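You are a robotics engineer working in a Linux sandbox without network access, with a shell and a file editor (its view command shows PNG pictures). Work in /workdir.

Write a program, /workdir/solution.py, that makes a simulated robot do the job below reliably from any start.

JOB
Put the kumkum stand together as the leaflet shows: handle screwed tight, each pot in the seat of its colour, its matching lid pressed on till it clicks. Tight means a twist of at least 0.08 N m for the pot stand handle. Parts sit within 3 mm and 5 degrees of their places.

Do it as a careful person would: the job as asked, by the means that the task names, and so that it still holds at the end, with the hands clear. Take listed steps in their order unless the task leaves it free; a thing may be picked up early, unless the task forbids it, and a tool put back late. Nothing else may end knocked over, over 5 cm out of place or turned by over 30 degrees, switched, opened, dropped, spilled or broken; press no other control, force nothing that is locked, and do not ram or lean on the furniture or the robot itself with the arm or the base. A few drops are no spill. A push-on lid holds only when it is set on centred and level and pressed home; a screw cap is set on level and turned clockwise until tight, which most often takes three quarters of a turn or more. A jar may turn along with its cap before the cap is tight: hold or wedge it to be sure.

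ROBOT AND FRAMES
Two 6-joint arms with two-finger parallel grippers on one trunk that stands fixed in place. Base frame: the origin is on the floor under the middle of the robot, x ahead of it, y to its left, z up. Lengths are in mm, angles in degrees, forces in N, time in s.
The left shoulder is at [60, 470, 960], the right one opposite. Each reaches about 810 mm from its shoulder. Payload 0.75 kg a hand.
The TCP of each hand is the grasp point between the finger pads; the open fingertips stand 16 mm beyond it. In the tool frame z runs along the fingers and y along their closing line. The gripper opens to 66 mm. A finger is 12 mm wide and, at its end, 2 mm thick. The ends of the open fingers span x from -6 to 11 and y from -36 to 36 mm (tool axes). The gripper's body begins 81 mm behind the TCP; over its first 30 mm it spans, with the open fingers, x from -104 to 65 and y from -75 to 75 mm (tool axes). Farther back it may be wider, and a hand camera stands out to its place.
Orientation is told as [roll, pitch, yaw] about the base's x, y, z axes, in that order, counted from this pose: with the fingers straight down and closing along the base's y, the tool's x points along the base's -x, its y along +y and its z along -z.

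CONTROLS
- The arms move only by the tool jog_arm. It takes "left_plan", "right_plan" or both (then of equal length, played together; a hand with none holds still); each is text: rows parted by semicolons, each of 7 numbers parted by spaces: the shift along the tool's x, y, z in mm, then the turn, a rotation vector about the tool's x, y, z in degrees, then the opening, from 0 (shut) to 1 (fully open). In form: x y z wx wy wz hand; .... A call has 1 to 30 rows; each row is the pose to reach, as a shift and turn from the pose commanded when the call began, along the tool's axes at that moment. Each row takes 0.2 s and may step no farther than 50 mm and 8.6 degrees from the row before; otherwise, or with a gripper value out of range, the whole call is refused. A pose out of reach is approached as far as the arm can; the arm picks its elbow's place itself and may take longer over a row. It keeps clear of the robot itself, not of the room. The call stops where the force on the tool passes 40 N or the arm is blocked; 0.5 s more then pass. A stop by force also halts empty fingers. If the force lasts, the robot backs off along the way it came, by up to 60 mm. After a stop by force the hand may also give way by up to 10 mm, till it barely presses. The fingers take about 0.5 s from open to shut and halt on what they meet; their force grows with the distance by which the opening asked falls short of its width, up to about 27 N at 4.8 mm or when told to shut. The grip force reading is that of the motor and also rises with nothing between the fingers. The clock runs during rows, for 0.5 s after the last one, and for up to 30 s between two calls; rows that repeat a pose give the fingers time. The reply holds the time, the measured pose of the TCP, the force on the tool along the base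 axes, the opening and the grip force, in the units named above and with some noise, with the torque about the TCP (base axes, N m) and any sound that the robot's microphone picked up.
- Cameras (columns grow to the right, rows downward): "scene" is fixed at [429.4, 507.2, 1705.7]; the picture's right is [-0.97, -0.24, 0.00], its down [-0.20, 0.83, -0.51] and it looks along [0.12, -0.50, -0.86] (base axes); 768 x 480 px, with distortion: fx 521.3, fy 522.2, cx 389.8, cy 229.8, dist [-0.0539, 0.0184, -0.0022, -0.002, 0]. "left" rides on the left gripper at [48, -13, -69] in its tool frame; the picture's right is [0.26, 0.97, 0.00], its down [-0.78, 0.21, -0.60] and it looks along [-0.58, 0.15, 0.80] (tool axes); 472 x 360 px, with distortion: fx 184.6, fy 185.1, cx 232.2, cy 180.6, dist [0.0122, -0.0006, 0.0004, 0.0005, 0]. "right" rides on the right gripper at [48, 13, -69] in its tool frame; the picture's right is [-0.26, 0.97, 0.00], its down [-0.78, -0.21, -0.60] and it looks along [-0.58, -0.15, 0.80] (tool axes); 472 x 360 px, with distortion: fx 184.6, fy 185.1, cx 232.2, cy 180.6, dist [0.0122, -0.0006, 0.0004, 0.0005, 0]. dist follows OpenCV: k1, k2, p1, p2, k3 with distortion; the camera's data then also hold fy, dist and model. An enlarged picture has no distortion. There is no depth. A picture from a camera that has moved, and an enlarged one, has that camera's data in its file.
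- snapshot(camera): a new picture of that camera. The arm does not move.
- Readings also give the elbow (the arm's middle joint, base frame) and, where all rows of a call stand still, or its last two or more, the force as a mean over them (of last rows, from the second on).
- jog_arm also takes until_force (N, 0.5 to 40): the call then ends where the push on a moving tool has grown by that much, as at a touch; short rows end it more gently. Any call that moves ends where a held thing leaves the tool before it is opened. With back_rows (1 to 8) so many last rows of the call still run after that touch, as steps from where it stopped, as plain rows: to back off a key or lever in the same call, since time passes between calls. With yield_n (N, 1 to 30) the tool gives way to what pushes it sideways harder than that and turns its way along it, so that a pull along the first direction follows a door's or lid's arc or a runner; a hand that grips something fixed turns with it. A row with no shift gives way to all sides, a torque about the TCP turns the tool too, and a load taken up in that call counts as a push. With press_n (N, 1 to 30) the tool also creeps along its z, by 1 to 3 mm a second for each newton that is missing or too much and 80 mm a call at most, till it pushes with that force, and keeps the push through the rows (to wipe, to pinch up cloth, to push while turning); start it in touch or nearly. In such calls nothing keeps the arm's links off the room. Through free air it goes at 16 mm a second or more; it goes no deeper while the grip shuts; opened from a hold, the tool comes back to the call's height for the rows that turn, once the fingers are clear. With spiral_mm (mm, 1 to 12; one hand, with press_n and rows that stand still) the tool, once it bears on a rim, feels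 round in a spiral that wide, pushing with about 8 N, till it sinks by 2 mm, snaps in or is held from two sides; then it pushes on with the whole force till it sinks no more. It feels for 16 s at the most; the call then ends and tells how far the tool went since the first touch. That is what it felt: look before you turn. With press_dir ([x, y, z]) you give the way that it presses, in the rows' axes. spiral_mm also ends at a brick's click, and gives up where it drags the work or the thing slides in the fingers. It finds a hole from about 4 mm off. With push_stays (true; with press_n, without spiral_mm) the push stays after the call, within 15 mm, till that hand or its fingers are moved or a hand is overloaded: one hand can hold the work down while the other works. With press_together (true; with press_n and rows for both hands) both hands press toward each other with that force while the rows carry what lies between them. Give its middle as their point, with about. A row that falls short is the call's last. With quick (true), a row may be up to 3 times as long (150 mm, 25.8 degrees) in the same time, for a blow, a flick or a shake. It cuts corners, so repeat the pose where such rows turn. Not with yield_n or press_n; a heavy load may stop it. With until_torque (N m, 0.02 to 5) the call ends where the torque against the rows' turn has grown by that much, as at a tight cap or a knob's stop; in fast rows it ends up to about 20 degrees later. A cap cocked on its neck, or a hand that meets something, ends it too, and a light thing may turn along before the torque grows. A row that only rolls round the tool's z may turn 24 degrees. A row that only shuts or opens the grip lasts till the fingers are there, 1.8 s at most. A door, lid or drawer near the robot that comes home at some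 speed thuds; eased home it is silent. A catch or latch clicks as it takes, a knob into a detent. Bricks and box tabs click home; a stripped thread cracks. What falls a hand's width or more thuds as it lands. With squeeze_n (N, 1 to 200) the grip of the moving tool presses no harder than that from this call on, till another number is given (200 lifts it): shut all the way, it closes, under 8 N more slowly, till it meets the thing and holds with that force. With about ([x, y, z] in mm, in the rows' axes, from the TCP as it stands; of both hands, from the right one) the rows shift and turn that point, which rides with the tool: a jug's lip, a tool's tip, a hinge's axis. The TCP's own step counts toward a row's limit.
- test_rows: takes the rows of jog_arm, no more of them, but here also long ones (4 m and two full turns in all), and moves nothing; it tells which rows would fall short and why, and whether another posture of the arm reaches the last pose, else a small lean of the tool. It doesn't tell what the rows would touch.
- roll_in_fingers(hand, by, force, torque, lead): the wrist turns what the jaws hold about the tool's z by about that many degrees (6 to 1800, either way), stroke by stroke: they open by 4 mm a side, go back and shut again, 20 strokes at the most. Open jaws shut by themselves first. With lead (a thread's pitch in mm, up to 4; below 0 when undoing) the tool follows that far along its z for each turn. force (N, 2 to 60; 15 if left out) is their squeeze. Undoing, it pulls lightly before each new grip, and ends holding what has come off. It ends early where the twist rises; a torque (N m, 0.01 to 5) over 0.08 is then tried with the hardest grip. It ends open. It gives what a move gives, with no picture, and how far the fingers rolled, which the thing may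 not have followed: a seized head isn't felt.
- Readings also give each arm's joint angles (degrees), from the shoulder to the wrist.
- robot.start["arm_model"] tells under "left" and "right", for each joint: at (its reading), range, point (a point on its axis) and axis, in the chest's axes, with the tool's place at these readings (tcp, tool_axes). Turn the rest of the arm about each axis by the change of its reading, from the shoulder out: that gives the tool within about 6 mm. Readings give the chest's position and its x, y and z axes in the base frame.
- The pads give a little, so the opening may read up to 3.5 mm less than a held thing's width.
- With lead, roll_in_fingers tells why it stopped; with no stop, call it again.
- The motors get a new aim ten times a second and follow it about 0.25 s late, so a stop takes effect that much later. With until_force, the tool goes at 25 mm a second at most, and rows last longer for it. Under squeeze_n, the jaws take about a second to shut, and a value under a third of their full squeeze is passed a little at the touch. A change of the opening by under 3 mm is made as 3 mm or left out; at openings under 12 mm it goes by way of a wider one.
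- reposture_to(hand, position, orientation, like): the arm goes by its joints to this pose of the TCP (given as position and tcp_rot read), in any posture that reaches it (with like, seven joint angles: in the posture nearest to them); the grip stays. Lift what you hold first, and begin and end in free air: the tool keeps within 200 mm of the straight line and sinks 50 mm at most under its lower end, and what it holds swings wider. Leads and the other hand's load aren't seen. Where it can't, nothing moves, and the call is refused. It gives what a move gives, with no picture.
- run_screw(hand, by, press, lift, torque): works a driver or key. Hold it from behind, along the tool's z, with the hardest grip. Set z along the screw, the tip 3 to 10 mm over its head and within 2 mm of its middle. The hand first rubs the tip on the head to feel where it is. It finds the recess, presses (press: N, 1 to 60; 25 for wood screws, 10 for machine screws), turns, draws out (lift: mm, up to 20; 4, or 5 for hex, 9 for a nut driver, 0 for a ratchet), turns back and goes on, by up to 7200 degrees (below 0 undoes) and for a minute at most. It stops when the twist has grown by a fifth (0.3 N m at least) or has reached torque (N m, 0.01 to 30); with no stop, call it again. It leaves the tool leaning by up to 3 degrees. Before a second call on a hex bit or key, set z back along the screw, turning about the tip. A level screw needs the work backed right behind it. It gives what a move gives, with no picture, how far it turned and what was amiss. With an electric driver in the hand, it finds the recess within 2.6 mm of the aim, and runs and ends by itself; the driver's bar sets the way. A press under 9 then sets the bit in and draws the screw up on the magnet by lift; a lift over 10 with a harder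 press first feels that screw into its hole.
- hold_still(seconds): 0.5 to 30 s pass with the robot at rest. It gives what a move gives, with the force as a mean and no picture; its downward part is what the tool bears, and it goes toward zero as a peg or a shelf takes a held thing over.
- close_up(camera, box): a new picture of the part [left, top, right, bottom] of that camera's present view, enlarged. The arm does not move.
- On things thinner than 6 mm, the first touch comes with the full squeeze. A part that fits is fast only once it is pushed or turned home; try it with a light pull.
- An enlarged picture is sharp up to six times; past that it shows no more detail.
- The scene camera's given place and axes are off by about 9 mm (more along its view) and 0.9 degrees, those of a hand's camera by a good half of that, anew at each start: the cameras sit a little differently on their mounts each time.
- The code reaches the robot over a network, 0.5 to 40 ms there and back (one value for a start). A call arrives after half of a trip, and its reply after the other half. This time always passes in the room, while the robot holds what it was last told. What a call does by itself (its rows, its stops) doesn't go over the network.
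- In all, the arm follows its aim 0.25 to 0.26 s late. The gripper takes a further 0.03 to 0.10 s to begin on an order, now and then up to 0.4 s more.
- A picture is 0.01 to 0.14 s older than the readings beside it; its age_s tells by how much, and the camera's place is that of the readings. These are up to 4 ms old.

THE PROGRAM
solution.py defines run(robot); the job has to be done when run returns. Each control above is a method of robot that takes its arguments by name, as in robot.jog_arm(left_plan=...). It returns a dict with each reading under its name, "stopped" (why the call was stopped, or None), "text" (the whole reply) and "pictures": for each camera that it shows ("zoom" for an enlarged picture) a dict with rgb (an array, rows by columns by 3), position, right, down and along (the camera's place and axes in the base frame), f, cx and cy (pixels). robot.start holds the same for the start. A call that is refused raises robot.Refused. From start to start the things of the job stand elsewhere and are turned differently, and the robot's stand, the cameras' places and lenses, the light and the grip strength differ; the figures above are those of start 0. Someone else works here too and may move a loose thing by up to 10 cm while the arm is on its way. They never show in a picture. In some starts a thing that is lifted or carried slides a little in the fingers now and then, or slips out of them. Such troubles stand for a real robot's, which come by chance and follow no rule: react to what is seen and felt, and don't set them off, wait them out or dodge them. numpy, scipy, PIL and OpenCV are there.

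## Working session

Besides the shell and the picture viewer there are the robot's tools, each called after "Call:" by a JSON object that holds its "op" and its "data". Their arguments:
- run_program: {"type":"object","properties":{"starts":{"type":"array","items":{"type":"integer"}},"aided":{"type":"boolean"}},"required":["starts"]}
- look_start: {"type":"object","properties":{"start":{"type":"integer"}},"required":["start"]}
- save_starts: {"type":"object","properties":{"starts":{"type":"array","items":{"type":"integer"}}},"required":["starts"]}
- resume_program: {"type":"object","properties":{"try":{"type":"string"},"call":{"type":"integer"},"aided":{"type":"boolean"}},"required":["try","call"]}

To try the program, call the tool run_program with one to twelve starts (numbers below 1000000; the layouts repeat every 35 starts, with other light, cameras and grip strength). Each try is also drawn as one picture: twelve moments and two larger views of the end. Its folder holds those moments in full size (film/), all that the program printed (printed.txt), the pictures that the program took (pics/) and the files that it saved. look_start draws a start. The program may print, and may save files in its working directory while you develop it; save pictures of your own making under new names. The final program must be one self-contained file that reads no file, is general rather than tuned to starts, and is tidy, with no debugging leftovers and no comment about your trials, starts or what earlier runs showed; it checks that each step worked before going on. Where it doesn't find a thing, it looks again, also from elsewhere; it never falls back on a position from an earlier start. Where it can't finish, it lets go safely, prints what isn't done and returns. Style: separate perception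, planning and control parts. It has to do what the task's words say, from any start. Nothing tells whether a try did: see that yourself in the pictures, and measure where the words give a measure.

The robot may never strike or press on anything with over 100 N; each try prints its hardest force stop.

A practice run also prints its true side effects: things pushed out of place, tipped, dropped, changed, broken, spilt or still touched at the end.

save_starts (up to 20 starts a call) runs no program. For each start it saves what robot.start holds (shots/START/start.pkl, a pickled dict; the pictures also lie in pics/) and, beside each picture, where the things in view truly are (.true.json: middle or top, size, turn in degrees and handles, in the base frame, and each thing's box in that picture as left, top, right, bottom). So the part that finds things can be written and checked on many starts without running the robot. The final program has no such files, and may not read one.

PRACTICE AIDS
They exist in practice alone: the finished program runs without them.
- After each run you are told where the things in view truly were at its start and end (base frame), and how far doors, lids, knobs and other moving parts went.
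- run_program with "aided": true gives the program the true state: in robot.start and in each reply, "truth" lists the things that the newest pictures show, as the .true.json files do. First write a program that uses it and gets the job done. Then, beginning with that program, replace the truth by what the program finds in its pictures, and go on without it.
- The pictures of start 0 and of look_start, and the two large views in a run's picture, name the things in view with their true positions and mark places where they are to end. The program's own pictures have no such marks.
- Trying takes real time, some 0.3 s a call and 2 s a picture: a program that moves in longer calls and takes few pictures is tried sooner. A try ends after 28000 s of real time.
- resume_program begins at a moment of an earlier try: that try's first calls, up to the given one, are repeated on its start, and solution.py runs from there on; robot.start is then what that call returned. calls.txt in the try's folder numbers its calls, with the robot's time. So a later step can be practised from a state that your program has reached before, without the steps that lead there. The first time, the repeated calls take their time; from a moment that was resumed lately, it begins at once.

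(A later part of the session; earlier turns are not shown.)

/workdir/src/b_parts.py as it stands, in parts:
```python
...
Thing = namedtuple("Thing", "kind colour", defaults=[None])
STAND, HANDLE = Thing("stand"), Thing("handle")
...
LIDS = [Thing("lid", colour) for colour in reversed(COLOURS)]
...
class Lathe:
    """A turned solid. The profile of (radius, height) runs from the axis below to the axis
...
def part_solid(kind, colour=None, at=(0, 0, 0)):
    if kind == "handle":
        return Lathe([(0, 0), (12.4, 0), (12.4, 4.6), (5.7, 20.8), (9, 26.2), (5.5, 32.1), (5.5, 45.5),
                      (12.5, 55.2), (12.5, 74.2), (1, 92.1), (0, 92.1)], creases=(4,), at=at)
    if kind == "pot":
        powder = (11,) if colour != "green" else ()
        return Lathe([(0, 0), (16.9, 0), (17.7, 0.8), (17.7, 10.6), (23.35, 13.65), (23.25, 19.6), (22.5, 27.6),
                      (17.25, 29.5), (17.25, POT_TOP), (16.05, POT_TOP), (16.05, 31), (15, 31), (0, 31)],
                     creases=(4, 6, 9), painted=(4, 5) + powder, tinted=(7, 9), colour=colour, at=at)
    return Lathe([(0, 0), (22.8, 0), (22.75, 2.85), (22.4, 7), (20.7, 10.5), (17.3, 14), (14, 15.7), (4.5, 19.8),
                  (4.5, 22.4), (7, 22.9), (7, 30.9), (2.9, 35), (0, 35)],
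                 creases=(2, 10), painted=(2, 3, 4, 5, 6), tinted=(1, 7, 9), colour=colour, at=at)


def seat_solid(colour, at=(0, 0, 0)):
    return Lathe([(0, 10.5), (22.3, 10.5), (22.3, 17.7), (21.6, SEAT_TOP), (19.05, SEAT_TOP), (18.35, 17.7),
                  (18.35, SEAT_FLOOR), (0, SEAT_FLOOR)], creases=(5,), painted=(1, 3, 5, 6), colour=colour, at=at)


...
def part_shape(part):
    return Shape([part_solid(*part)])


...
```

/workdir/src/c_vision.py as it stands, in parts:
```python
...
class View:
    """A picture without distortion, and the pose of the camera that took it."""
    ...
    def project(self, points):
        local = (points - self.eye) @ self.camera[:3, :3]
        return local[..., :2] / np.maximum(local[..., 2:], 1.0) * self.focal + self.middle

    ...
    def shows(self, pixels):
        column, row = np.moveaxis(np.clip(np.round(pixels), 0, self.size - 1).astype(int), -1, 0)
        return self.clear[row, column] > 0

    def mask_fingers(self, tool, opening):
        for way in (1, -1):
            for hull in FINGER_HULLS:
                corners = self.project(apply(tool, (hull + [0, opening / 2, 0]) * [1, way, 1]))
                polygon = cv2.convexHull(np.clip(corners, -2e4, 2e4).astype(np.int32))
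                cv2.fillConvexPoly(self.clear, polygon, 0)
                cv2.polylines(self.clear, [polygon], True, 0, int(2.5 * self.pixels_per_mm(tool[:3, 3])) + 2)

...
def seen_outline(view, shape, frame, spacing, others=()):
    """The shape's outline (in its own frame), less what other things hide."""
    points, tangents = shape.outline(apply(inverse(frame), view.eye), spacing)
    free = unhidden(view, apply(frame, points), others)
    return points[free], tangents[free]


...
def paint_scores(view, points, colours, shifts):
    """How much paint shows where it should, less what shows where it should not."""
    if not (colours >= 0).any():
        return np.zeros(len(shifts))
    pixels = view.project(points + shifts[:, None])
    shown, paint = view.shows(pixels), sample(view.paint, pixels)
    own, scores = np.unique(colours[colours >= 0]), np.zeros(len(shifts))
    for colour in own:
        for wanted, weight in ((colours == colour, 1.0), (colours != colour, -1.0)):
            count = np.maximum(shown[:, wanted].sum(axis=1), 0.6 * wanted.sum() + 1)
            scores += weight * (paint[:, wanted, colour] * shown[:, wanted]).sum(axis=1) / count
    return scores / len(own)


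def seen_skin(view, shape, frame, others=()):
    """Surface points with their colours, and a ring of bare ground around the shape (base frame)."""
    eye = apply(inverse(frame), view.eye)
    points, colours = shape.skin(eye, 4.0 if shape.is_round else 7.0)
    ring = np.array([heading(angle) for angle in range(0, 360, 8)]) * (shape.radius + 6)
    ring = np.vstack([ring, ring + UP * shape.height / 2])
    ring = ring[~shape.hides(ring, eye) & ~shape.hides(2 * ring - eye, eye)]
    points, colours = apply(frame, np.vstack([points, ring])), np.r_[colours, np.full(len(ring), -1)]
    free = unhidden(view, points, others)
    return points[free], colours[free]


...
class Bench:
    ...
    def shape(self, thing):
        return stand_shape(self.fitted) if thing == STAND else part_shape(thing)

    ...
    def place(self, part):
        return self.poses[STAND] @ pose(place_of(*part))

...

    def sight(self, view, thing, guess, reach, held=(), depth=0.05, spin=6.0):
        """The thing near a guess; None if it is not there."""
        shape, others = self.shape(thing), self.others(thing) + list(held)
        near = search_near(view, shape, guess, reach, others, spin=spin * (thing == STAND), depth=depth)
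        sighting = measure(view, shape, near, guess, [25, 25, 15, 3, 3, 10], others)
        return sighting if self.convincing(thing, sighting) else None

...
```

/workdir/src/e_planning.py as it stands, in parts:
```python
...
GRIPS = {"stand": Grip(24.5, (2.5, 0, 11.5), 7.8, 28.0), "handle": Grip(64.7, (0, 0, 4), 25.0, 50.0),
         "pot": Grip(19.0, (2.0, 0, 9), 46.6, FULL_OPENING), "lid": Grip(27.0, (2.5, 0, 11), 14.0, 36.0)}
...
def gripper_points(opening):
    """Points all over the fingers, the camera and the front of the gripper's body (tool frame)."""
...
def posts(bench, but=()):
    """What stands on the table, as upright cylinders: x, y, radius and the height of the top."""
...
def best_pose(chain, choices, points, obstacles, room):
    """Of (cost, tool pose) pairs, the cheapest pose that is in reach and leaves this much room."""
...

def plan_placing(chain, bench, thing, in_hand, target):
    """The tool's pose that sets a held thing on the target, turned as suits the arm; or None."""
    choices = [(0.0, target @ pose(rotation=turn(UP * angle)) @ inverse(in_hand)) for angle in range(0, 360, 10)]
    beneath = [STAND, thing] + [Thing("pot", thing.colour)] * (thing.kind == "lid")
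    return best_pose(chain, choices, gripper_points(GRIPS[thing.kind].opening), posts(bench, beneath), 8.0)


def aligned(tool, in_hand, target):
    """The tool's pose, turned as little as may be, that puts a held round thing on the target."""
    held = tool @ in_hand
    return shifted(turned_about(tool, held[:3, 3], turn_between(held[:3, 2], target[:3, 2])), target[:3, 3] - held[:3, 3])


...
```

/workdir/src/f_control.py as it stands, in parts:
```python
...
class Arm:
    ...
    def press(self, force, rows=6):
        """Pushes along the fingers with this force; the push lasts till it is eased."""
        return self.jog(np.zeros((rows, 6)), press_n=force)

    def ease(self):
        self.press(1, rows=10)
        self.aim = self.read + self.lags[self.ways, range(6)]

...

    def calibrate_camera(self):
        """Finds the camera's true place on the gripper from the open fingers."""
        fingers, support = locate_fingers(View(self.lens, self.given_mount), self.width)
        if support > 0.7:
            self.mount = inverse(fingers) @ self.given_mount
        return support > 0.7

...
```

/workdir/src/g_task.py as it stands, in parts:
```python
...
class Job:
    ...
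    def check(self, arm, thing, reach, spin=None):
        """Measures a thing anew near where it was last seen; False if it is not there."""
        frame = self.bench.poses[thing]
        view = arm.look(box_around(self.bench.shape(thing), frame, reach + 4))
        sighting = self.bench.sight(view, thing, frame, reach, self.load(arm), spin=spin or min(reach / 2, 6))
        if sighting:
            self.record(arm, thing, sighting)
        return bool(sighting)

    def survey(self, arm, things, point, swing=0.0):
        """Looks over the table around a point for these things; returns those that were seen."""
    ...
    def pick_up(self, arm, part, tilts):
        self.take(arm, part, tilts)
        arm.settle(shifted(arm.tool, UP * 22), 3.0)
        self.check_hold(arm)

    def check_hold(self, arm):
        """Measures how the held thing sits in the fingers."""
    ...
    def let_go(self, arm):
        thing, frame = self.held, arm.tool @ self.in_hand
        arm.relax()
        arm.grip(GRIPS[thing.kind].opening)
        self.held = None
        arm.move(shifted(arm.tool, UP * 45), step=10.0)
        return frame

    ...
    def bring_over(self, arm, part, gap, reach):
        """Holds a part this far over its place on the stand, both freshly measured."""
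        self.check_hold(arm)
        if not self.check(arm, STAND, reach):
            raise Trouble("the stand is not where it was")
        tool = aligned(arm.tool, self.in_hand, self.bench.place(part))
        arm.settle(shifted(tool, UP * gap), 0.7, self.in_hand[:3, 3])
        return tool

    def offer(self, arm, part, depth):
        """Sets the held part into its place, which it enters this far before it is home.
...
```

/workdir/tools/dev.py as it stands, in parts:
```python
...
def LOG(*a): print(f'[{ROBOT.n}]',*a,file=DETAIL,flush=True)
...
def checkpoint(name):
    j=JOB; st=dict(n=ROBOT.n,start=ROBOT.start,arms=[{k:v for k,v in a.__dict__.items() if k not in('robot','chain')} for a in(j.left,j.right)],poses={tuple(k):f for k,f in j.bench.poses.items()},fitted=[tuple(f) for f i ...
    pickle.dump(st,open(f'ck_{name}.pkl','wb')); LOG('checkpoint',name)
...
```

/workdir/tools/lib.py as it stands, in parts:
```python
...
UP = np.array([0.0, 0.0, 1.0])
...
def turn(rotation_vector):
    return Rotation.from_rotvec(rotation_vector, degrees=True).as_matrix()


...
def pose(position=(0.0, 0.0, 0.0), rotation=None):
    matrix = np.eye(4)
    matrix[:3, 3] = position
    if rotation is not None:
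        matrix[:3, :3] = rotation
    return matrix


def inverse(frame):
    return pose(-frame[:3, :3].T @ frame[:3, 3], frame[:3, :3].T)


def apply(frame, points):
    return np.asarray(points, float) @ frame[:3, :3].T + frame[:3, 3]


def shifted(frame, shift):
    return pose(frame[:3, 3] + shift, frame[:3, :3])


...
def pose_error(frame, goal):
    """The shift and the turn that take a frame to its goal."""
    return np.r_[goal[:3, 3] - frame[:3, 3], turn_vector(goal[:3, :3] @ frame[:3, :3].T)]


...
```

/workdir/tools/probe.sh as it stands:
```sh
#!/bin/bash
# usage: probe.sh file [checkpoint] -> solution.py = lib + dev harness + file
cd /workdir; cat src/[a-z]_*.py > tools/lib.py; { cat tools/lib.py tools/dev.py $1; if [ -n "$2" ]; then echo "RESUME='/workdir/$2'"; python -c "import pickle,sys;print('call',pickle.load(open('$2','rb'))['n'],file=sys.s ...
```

View /workdir/view/a.png

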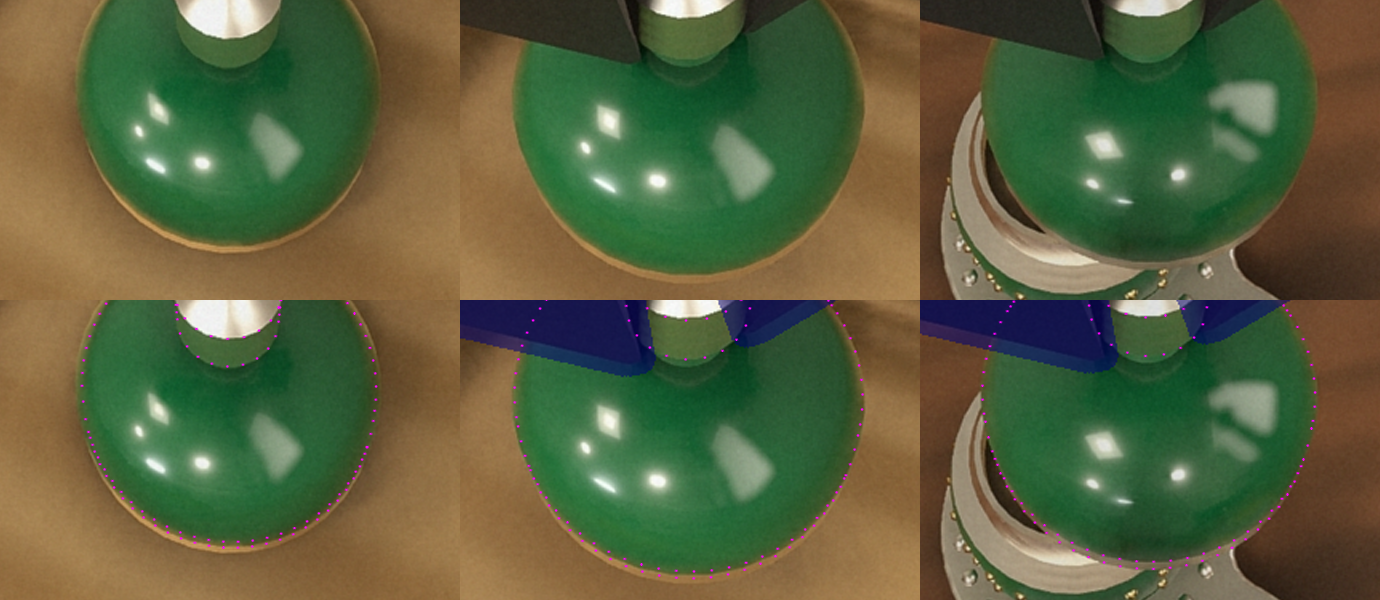

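```bash
cd /workdir; python - <<'E'
s=open('src/b_parts.py').read()
a=s.index("    return Lathe([(0, 0), (22.8, 0)"); b=s.index("def seat_solid")
s=s[:a]+'''    return Lathe([(0, 2.85), (22.7, 2.85), (22.1, 7), (20.4, 10.4), (17.05, 13.8), (13.85, 15.5), (4.5, 19.8),
                  (4.5, 22.4), (7, 22.9), (7, 30.9), (2.9, 35), (0, 35)],
                 creases=(9,), painted=(1, 2, 3, 4, 5), tinted=(6, 8), colour=colour, at=at)


'''+s[b:]
open('src/b_parts.py','w').write(s)
s=open('src/c_vision.py').read()
a=s.index("    own, scores = np.unique"); b=s.index("def seen_skin")
s=s[:a]+'''    own = np.unique(colours[colours >= 0])
    painted = shown & (colours >= 0)
    hits = (paint[:, range(len(colours)), colours] * painted).sum(axis=1)
    strays = sum((paint[..., colour] * shown)[:, colours != colour].sum(axis=1) for colour in own) / len(own)
    return hits / (painted.sum(axis=1) + 0.03 * len(points)) - strays / np.maximum((shown & (colours < 0)).sum(axis=1), 20)


'''+s[b:]
s=s.replace("held=(), depth=0.05, spin=6.0):","held=(), depth=0.05, spin=6.0, doubt=(25, 25, 15, 3, 3, 10)):").replace("guess, [25, 25, 15, 3, 3, 10], others)","guess, doubt, others)")
open('src/c_vision.py','w').write(s)
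s=open('src/e_planning.py').read()
a=s.index("def plan_placing"); b=s.index("def aligned")
s=s[:a]+'''def plan_placing(chain, bench, thing, in_hand, target, view=None):
    """The tool's pose that sets a held thing on the target, turned as suits the arm; or None.
    With a view (in the tool's frame), poses that show more of the stand are preferred."""
    tools = [target @ pose(rotation=turn(UP * angle)) @ inverse(in_hand) for angle in range(0, 360, 10)]
    costs = np.zeros(len(tools))
    if view:
        for i, tool in enumerate(tools):
            stand = inverse(shifted(tool, UP * 15)) @ bench.poses[STAND]
            points, _ = seen_outline(view, bench.shape(STAND), stand, 8.0, [(part_shape(thing), in_hand)])
            costs[i] = max(100 - view.shows(view.project(apply(stand, points))).sum(), 0) * 0.2
    beneath = [STAND, thing] + [Thing("pot", thing.colour)] * (thing.kind == "lid")
    return best_pose(chain, zip(costs, tools), gripper_points(GRIPS[thing.kind].opening), posts(bench, beneath), 8.0)


'''+s[b:]
open('src/e_planning.py','w').write(s)
s=open('src/f_control.py').read()
s=s.replace('''    def calibrate_camera''','''    def field_of_view(self, opening):
        """What the camera can see past the fingers, as a view in the tool's frame."""
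        view = View(self.lens, self.mount)
        view.mask_fingers(np.eye(4), opening)
        return view

    def calibrate_camera''')
open('src/f_control.py','w').write(s)
s=open('src/g_task.py').read()
s=s.replace("self.in_hand, self.bench.place(part))\n        if tool is None","self.in_hand, self.bench.place(part), arm.field_of_view(arm.width))\n        if tool is None")
s=s.replace("spin=spin or min(reach / 2, 6))","spin=spin or min(reach / 2, 6),\n                                    doubt=(25, 25, 15, 3, 3, 10) if reach > 20 else (6, 6, 2, 0.8, 0.8, spin or 2))")
open('src/g_task.py','w').write(s)
E
cat > tools/p3.py <<'E'
def probe(j):
    L,R=j.left,j.right
    LOG(j.survey(R,[STAND],j.bench.poses[STAND][:3,3]))
    p=LIDS[0]; j.pick_up(R,p,range(8,50,4)); LOG('rest',j.offer(R,p,5.6)); checkpoint('lid')
    T=R.tool
    for f in(3,6,9,12,15,18,22,26,30):
        d=R.press(f); LOG('press',f,pose_error(T,R.tool),d['right_mean force'])
    R.ease(); LOG('ease',pose_error(T,R.tool),R.reply['right_mean force']); j.check_hold(R); j.check(R,STAND,6); LOG(pose_error(j.bench.place(p),R.tool@j.in_hand)); j.let_go(R)
E
tools/probe.sh tools/p3.py runs/021_start4/ck_pots.pkl
```

```text
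call 252
```

Call:
{"op": "resume_program", "data": {"try": "021_start4", "call": 252}}

```text
start 4: the program ran to its end; ended at 441 s after 21 calls; force stops 0; side effects: green pot lid is still touched; picture: runs/022_start4/film.png
truly, at the start (base frame, mm): three-seat pot stand middle [491.0, -26.0, 754.0], turned -89.0 degrees; red powder pot middle [420.0, 237.0, 762.0], turned -85.0 degrees; yellow powder pot middle [498.0, 244.0, 762.0], turned -85.0 degrees; green powder pot middle [428.0, 148.0, 762.0], turned -85.0 degrees; pot stand handle middle [507.0, -291.0, 791.0], turned -97.0 degrees; red pot lid middle [430.0, -281.0, 763.0], turned -97.0 degrees; yellow pot lid middle [441.0, -192.0, 763.0], turned -97.0 degrees; green pot lid middle [518.0, -201.0, 763.0], turned -97.0 degrees; pot lid tray middle [473.0, -241.0, 748.0], turned -97.0 degrees; powder pot tray middle [462.0, 196.0, 746.0], turned -85.0 degrees; kumkum stand leaflet middle [722.0, -7.0, 873.0], turned -86.0 degrees
truly, at the end (base frame, mm): three-seat pot stand middle [327.0, 8.0, 754.0], turned -89.0 degrees; red powder pot middle [286.0, 54.0, 768.0], turned -113.0 degrees; yellow powder pot middle [287.0, -39.0, 768.0], turned -15.0 degrees; green powder pot middle [366.0, 9.0, 768.0], turned 158.0 degrees; pot stand handle middle [313.0, 8.0, 803.0], turned -43.0 degrees; red pot lid middle [429.0, -281.0, 763.0], turned -97.0 degrees; yellow pot lid middle [440.0, -192.0, 763.0], turned -97.0 degrees; green pot lid middle [370.0, 6.0, 825.0], turned 22.0 degrees; powder pot tray middle [462.0, 196.0, 746.0], turned -85.0 degrees; pot lid tray middle [472.0, -241.0, 748.0], turned -97.0 degrees; kumkum stand leaflet middle [722.0, -7.0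, 873.0], turned -86.0 degrees
solution.py", line 1375, in run
    try: probe(make_job(robot))
         ~~~~~^^^^^^^^^^^^^^^^^
  File "solution.py", line 1381, in probe
    p=LIDS[0]; j.pick_up(R,p,range(8,50,4)); LOG('rest',j.offer(R,p,5.6)); checkpoint('lid')
                                                        ~~~~~~~^^^^^^^^^
  File "solution.py", line 1353, in g
    r=f(s,*a,**k)
  File "solution.py", line 1259, in offer
    self.bring_over(arm, part, depth + 10, 25)
    ~~~~~~~~~~~~~~~^^^^^^^^^^^^^^^^^^^^^^^^^^^
  File "solution.py", line 1353, in g
    r=f(s,*a,**k)
  File "solution.py", line 1247, in bring_over
    raise Trouble("the stand is not where it was")
<run_path>.Trouble: the stand is not where it was

real 36
```

```bash
cd /workdir; cut -c1-130 $(ls -d runs/* | tail -1)/detail.txt | grep -v "> \|settle\|grip"
```

```text
[255] m0 stand s0.70 p0.65 l2378 at [314.5   7.1 739.7] d [-0.6 -0.9 -0.3  0.2  0.8 -1.1]
[255] m1 stand s0.70 p0.65 l2380 at [314.5   7.1 739.7] d [ 0.8 -0.8 -0.3  0.2  0.8  0.5]
[255] [Thing(kind='stand', colour=None)]
[259] m2 green r23 s0.83 p0.89 l224 at [ 515.7 -201.4  744.1] d [-23.3  -7.3   2.1  -1.1  -0.5  -0.1]
[261] m3 green r23 s0.86 p0.89 l234 at [ 516.4 -202.   744.5] d [ 0.6 -0.7  0.4  0.3 -0.5 -0. ]
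[268] m4 green r23 s0.86 p0.91 l124 at [ 6.6  0.2 39.1] d [-0.1  0.2  1.3 -0.2  0.   0.1]
[272] m5 green r23 s0.77 p0.84 l124 at [ 6.8 -0.3 39.1] d [ 0.2 -0.5 -0.   1.1  0.6 -0.6]
[273] m6 stand s0.69 p0.35 l1162 at [310.9   7.2 740.5] d [-3.7  0.   0.7 -0.1 -0.3 -0. ]
```

```bash
cd /workdir; wc -l src/*.py tools/*.py tools/*.sh; cat src/a_geometry.py src/b_parts.py
```

```text
    80 src/a_geometry.py
   214 src/b_parts.py
   343 src/c_vision.py
    98 src/d_kinematics.py
   162 src/e_planning.py
   193 src/f_control.py
   222 src/g_task.py
    22 tools/an1.py
    16 tools/an2.py
    24 tools/an3.py
    64 tools/cal_all.py
    61 tools/cal_finger.py
    12 tools/cal_pot.py
    11 tools/dbg.py
    65 tools/dev.py
    21 tools/exp_base.py
    21 tools/geo.py
     9 tools/lathe0.py
  1312 tools/lib.py
     8 tools/montage.py
    27 tools/p1.py
    10 tools/p2.py
     8 tools/p3.py
   102 tools/shapefit.py
     6 tools/sheet.py
    11 tools/t.py
    24 tools/t_det.py
    14 tools/t_det2.py
     2 tools/build.sh
     3 tools/probe.sh
  3165 total
import copy
import functools
import itertools
from collections import namedtuple

import cv2
import numpy as np
from scipy.spatial.transform import Rotation

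# ----------------------------------------------------------------------------------------
# Geometry (mm and degrees; a pose is a 4 x 4 matrix)
# ----------------------------------------------------------------------------------------

UP = np.array([0.0, 0.0, 1.0])


def unit(vector):
    return vector / max(np.linalg.norm(vector), 1e-9)


def turn(rotation_vector):
    return Rotation.from_rotvec(rotation_vector, degrees=True).as_matrix()


def turn_vector(matrix):
    return Rotation.from_matrix(matrix[:3, :3]).as_rotvec(degrees=True)


def turn_between(a, b):
    """The smallest rotation that takes direction a to direction b."""
    return turn(unit(np.cross(a, b)) * angle_between(a, b))


def angle_between(a, b):
    return np.degrees(np.arctan2(np.linalg.norm(np.cross(a, b)), np.dot(a, b)))


def wrap(angle):
    return (angle + 180.0) % 360.0 - 180.0


def bearing(vector):
    return np.degrees(np.arctan2(vector[1], vector[0]))


def heading(angle):
    return np.array([np.cos(np.radians(angle)), np.sin(np.radians(angle)), 0.0])


def pose(position=(0.0, 0.0, 0.0), rotation=None):
    matrix = np.eye(4)
    matrix[:3, 3] = position
    if rotation is not None:
        matrix[:3, :3] = rotation
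    return matrix


def inverse(frame):
    return pose(-frame[:3, :3].T @ frame[:3, 3], frame[:3, :3].T)


def apply(frame, points):
    return np.asarray(points, float) @ frame[:3, :3].T + frame[:3, 3]


def shifted(frame, shift):
    return pose(frame[:3, 3] + shift, frame[:3, :3])


def turned_about(frame, point, rotation):
    return pose(point + rotation @ (frame[:3, 3] - point), rotation @ frame[:3, :3])


def pose_error(frame, goal):
    """The shift and the turn that take a frame to its goal."""
    return np.r_[goal[:3, 3] - frame[:3, 3], turn_vector(goal[:3, :3] @ frame[:3, :3].T)]


def nudged(frame, change):
    return pose(frame[:3, 3] + change[:3], turn(change[3:]) @ frame[:3, :3])


# ----------------------------------------------------------------------------------------
# Perception: the parts' shapes (origin in the middle of the underside, z up)
# ----------------------------------------------------------------------------------------

TABLE_Z = 740.0
TRAY_Z = 745.0
COLOURS = ("red", "yellow", "green")
SEAT_BEARING = {"green": 0.0, "red": 120.0, "yellow": 240.0}
SEAT_CIRCLE = 53.0
SEAT_FLOOR = 11.0
SEAT_TOP = 18.4
BOSS_TOP = 16.7
STUD_TOP = 27.7
POT_TOP = 34.6
LID_ON_POT = 29.0

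Thing = namedtuple("Thing", "kind colour", defaults=[None])
STAND, HANDLE = Thing("stand"), Thing("handle")
POTS = [Thing("pot", colour) for colour in COLOURS]
LIDS = [Thing("lid", colour) for colour in reversed(COLOURS)]


def name_of(thing):
    return f"the {thing.colour} {thing.kind}" if thing.colour else f"the {thing.kind}"


def on_table(point, margin=0.0):
    """Whether a point lies over the part of the table that the arms can work on."""
    return 215 - margin < point[0] < 730 + margin and abs(point[1]) < 500 + margin


class Lathe:
    """A turned solid. The profile of (radius, height) runs from the axis below to the axis
    above; creases are the corners that show as a line, painted the stretches that are coloured
    and tinted those whose colour says nothing."""

    CELLS_PER_MM = 4

    def __init__(self, profile, creases=(), painted=(), tinted=(), colour=None, at=(0, 0, 0)):
        self.profile = np.array(profile, float)
        self.creases, self.painted, self.tinted = creases, painted, tinted
        self.colour = colour
        self.at = np.array(at, float)
        steps = np.diff(self.profile, axis=0)
        self.lengths = np.linalg.norm(steps, axis=1)
        self.slopes = steps / self.lengths[:, None]
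        self.normals = self.slopes[:, ::-1] * [1, -1]
        self.radius = self.profile[:, 0].max()
        self.low, self.high = self.profile[:, 1].min(), self.profile[:, 1].max()
        self.section = self._section()

    def _section(self):
        """The solid's cross-section as a raster, shrunk a little."""
        corners = np.round((self.profile - [0, self.low]) * self.CELLS_PER_MM).astype(np.int32) + [0, 2]
        raster = np.zeros((corners[:, 1].max() + 3, corners[:, 0].max() + 3), np.uint8)
        cv2.fillPoly(raster, [corners], 1)
        return cv2.erode(raster, np.ones((3, 3), np.uint8)) > 0

    def contains(self, points):
        local = points - self.at
        column = np.round(np.hypot(local[..., 0], local[..., 1]) * self.CELLS_PER_MM).astype(int)
        row = np.round((local[..., 2] - self.low) * self.CELLS_PER_MM).astype(int) + 2
        rows, columns = self.section.shape
        return self.section[np.clip(row, 0, rows - 1), np.minimum(column, columns - 1)]

    def hides(self, points, eye):
        """Which points have this solid between themselves and the eye."""
        rays = eye - points
        rays /= np.linalg.norm(rays, axis=1)[:, None]
        offsets = self.at + UP * (self.low + self.high) / 2 - points
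        nearest = np.sum(offsets * rays, axis=1)
        reach = np.hypot(self.radius, (self.high - self.low) / 2)
        half_chord = np.sqrt(np.maximum(reach ** 2 - np.sum(offsets ** 2, axis=1) + nearest ** 2, 0))
        begin, end = np.maximum(nearest - half_chord, 0.6), nearest + half_chord
        near = end > begin
        along = begin[near, None] + (end - begin)[near, None] * np.linspace(0, 1, int(2 * reach))
        hidden = np.zeros(len(points), bool)
        hidden[near] = self.contains(points[near, None] + along[..., None] * rays[near, None]).any(axis=1)
        return hidden

    def outline(self, eye, spacing):
        """Points and tangents of the creases and the silhouette, as seen from the eye."""
        local = eye - self.at
        distance, side = max(np.hypot(local[0], local[1]), 1e-6), np.arctan2(local[1], local[0])
        rows = []
        for i in range(1, len(self.profile) - 1):
            radius, height = self.profile[i]
            angles = np.linspace(0, 2 * np.pi, max(6, int(2 * np.pi * radius / spacing)), endpoint=False)
            below, above = (n[0] * (distance * np.cos(angles - side) - radius) + n[1] * (local[2] - height) > 0
                            for n in self.normals[i - 1:i + 1])
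            convex = self.normals[i - 1] @ self.slopes[i] < 0
            shown = ((below ^ above) & convex) | (below & above & (i in self.creases))
            rows += [(radius, height, angle, 0, 1, 0) for angle in angles[shown]]
        for start, slope, normal, length in zip(self.profile, self.slopes, self.normals, self.lengths):
            count = round(length / spacing) if normal[0] > 1e-3 else 0
            for k in range(count):
                radius, height = start + slope * length * (k + 0.5) / count
                cosine = (radius - normal[1] * (local[2] - height) / normal[0]) / distance
                if abs(cosine) < 1:
                    rows += [(radius, height, side + way * np.arccos(cosine), slope[0], 0, slope[1])
                             for way in (1, -1)]
        radius, height, angle, outward, around, upward = np.array(rows).reshape(-1, 6).T
        cos, sin = np.cos(angle), np.sin(angle)
        return (np.c_[radius * cos, radius * sin, height] + self.at,
                np.c_[outward * cos - around * sin, outward * sin + around * cos, upward])

    def skin(self, eye, spacing):
        """Points of the surface that faces the eye, and each one's colour (-1 for bare metal)."""
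        rows = []
        for i, (start, slope, normal, length) in enumerate(zip(self.profile, self.slopes, self.normals, self.lengths)):
            colour = COLOURS.index(self.colour) if i in self.painted else -1
            count = 0 if i in self.tinted else round(length / spacing)
            for k in range(count):
                radius, height = start + slope * length * (k + 0.5) / count
                for angle in np.linspace(0, 2 * np.pi, max(1, int(2 * np.pi * radius / spacing)), endpoint=False):
                    rows.append((radius, height, angle + k, normal[0], normal[1], colour))
        radius, height, angle, outward, upward, colour = np.array(rows).reshape(-1, 6).T
        points = np.c_[radius * np.cos(angle), radius * np.sin(angle), height] + self.at
        rays = (eye - points) / np.linalg.norm(eye - points, axis=1)[:, None]
        facing = np.sum(rays * np.c_[outward * np.cos(angle), outward * np.sin(angle), upward], axis=1) > 0.3
        return points[facing], colour[facing].astype(int)


class Shape:
    """Solids that move as one; the plates among them are fused into one flat piece."""

    def __init__(self, solids, plates=()):
        self.plates = list(plates)
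        self.solids = list(solids) + self.plates
        self.is_round = not plates
        self.radius = max(np.hypot(*s.at[:2]) + s.radius for s in self.solids)
        self.height = max(s.at[2] + s.high for s in self.solids)

    def hides(self, points, eye):
        hidden = np.zeros(len(points), bool)
        for solid in self.solids:
            hidden[~hidden] = solid.hides(points[~hidden], eye)
        return hidden

    def outline(self, eye, spacing):
        pieces = []
        for solid in self.solids:
            points, tangents = solid.outline(eye, spacing)
            free = np.ones(len(points), bool)
            for other in self.plates if solid in self.plates else ():
                if other is not solid:
                    free &= np.hypot(*(points - other.at)[:, :2].T) > other.radius + 2
            pieces.append((points[free], tangents[free]))
        return self._in_sight(pieces, eye)

    def skin(self, eye, spacing):
        return self._in_sight([solid.skin(eye, spacing) for solid in self.solids], eye)

    def _in_sight(self, pieces, eye):
        points, extras = (np.concatenate(column) for column in zip(*pieces))
        seen = ~self.hides(points, eye)
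        return points[seen], extras[seen]


def seat_middle(colour):
    return heading(SEAT_BEARING[colour]) * SEAT_CIRCLE


def place_of(kind, colour=None):
    """Where a part belongs, in the stand's frame."""
    if kind == "handle":
        return UP * BOSS_TOP
    return seat_middle(colour) + UP * (SEAT_FLOOR + (LID_ON_POT if kind == "lid" else 0.0))


def part_solid(kind, colour=None, at=(0, 0, 0)):
    if kind == "handle":
        return Lathe([(0, 0), (12.4, 0), (12.4, 4.6), (5.7, 20.8), (9, 26.2), (5.5, 32.1), (5.5, 45.5),
                      (12.5, 55.2), (12.5, 74.2), (1, 92.1), (0, 92.1)], creases=(4,), at=at)
    if kind == "pot":
        powder = (11,) if colour != "green" else ()
        return Lathe([(0, 0), (16.9, 0), (17.7, 0.8), (17.7, 10.6), (23.35, 13.65), (23.25, 19.6), (22.5, 27.6),
                      (17.25, 29.5), (17.25, POT_TOP), (16.05, POT_TOP), (16.05, 31), (15, 31), (0, 31)],
                     creases=(4, 6, 9), painted=(4, 5) + powder, tinted=(7, 9), colour=colour, at=at)
    return Lathe([(0, 2.85), (22.7, 2.85), (22.1, 7), (20.4, 10.4), (17.05, 13.8), (13.85, 15.5), (4.5, 19.8),
                  (4.5, 22.4), (7, 22.9), (7, 30.9), (2.9, 35), (0, 35)],
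                 creases=(9,), painted=(1, 2, 3, 4, 5), tinted=(6, 8), colour=colour, at=at)


def seat_solid(colour, at=(0, 0, 0)):
    return Lathe([(0, 10.5), (22.3, 10.5), (22.3, 17.7), (21.6, SEAT_TOP), (19.05, SEAT_TOP), (18.35, 17.7),
                  (18.35, SEAT_FLOOR), (0, SEAT_FLOOR)], creases=(5,), painted=(1, 3, 5, 6), colour=colour, at=at)


@functools.cache
def part_shape(part):
    return Shape([part_solid(*part)])


@functools.cache
def seat_shape(colour, fitted):
    """One seat with what is in it, about its own axis."""
    return Shape([seat_solid(colour)] + [part_solid(*part, place_of(*part) - seat_middle(colour))
                                         for part in fitted if part[1] == colour])


@functools.cache
def stand_shape(fitted=()):
    """The stand with the parts (kind, colour) that are on it."""
    def plate(radius, at):
        return Lathe([(0, 5.4), (radius, 5.4), (radius, 10), (radius - 0.5, 10.5), (0, 10.5)], creases=(2,), at=at)

    solids = [Lathe([(0, 10.5), (16.9, 10.5), (13.45, BOSS_TOP), (3.9, BOSS_TOP), (3.9, STUD_TOP - 1),
                     (2.9, STUD_TOP), (0, STUD_TOP)], creases=(1, 2))]
    solids += [seat_solid(colour, seat_middle(colour)) for colour in COLOURS]
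    solids += [part_solid(*part, place_of(*part)) for part in fitted]
    return Shape(solids, [plate(39.85, (0, 0, 0))] + [plate(30.85, seat_middle(colour)) for colour in COLOURS])
```

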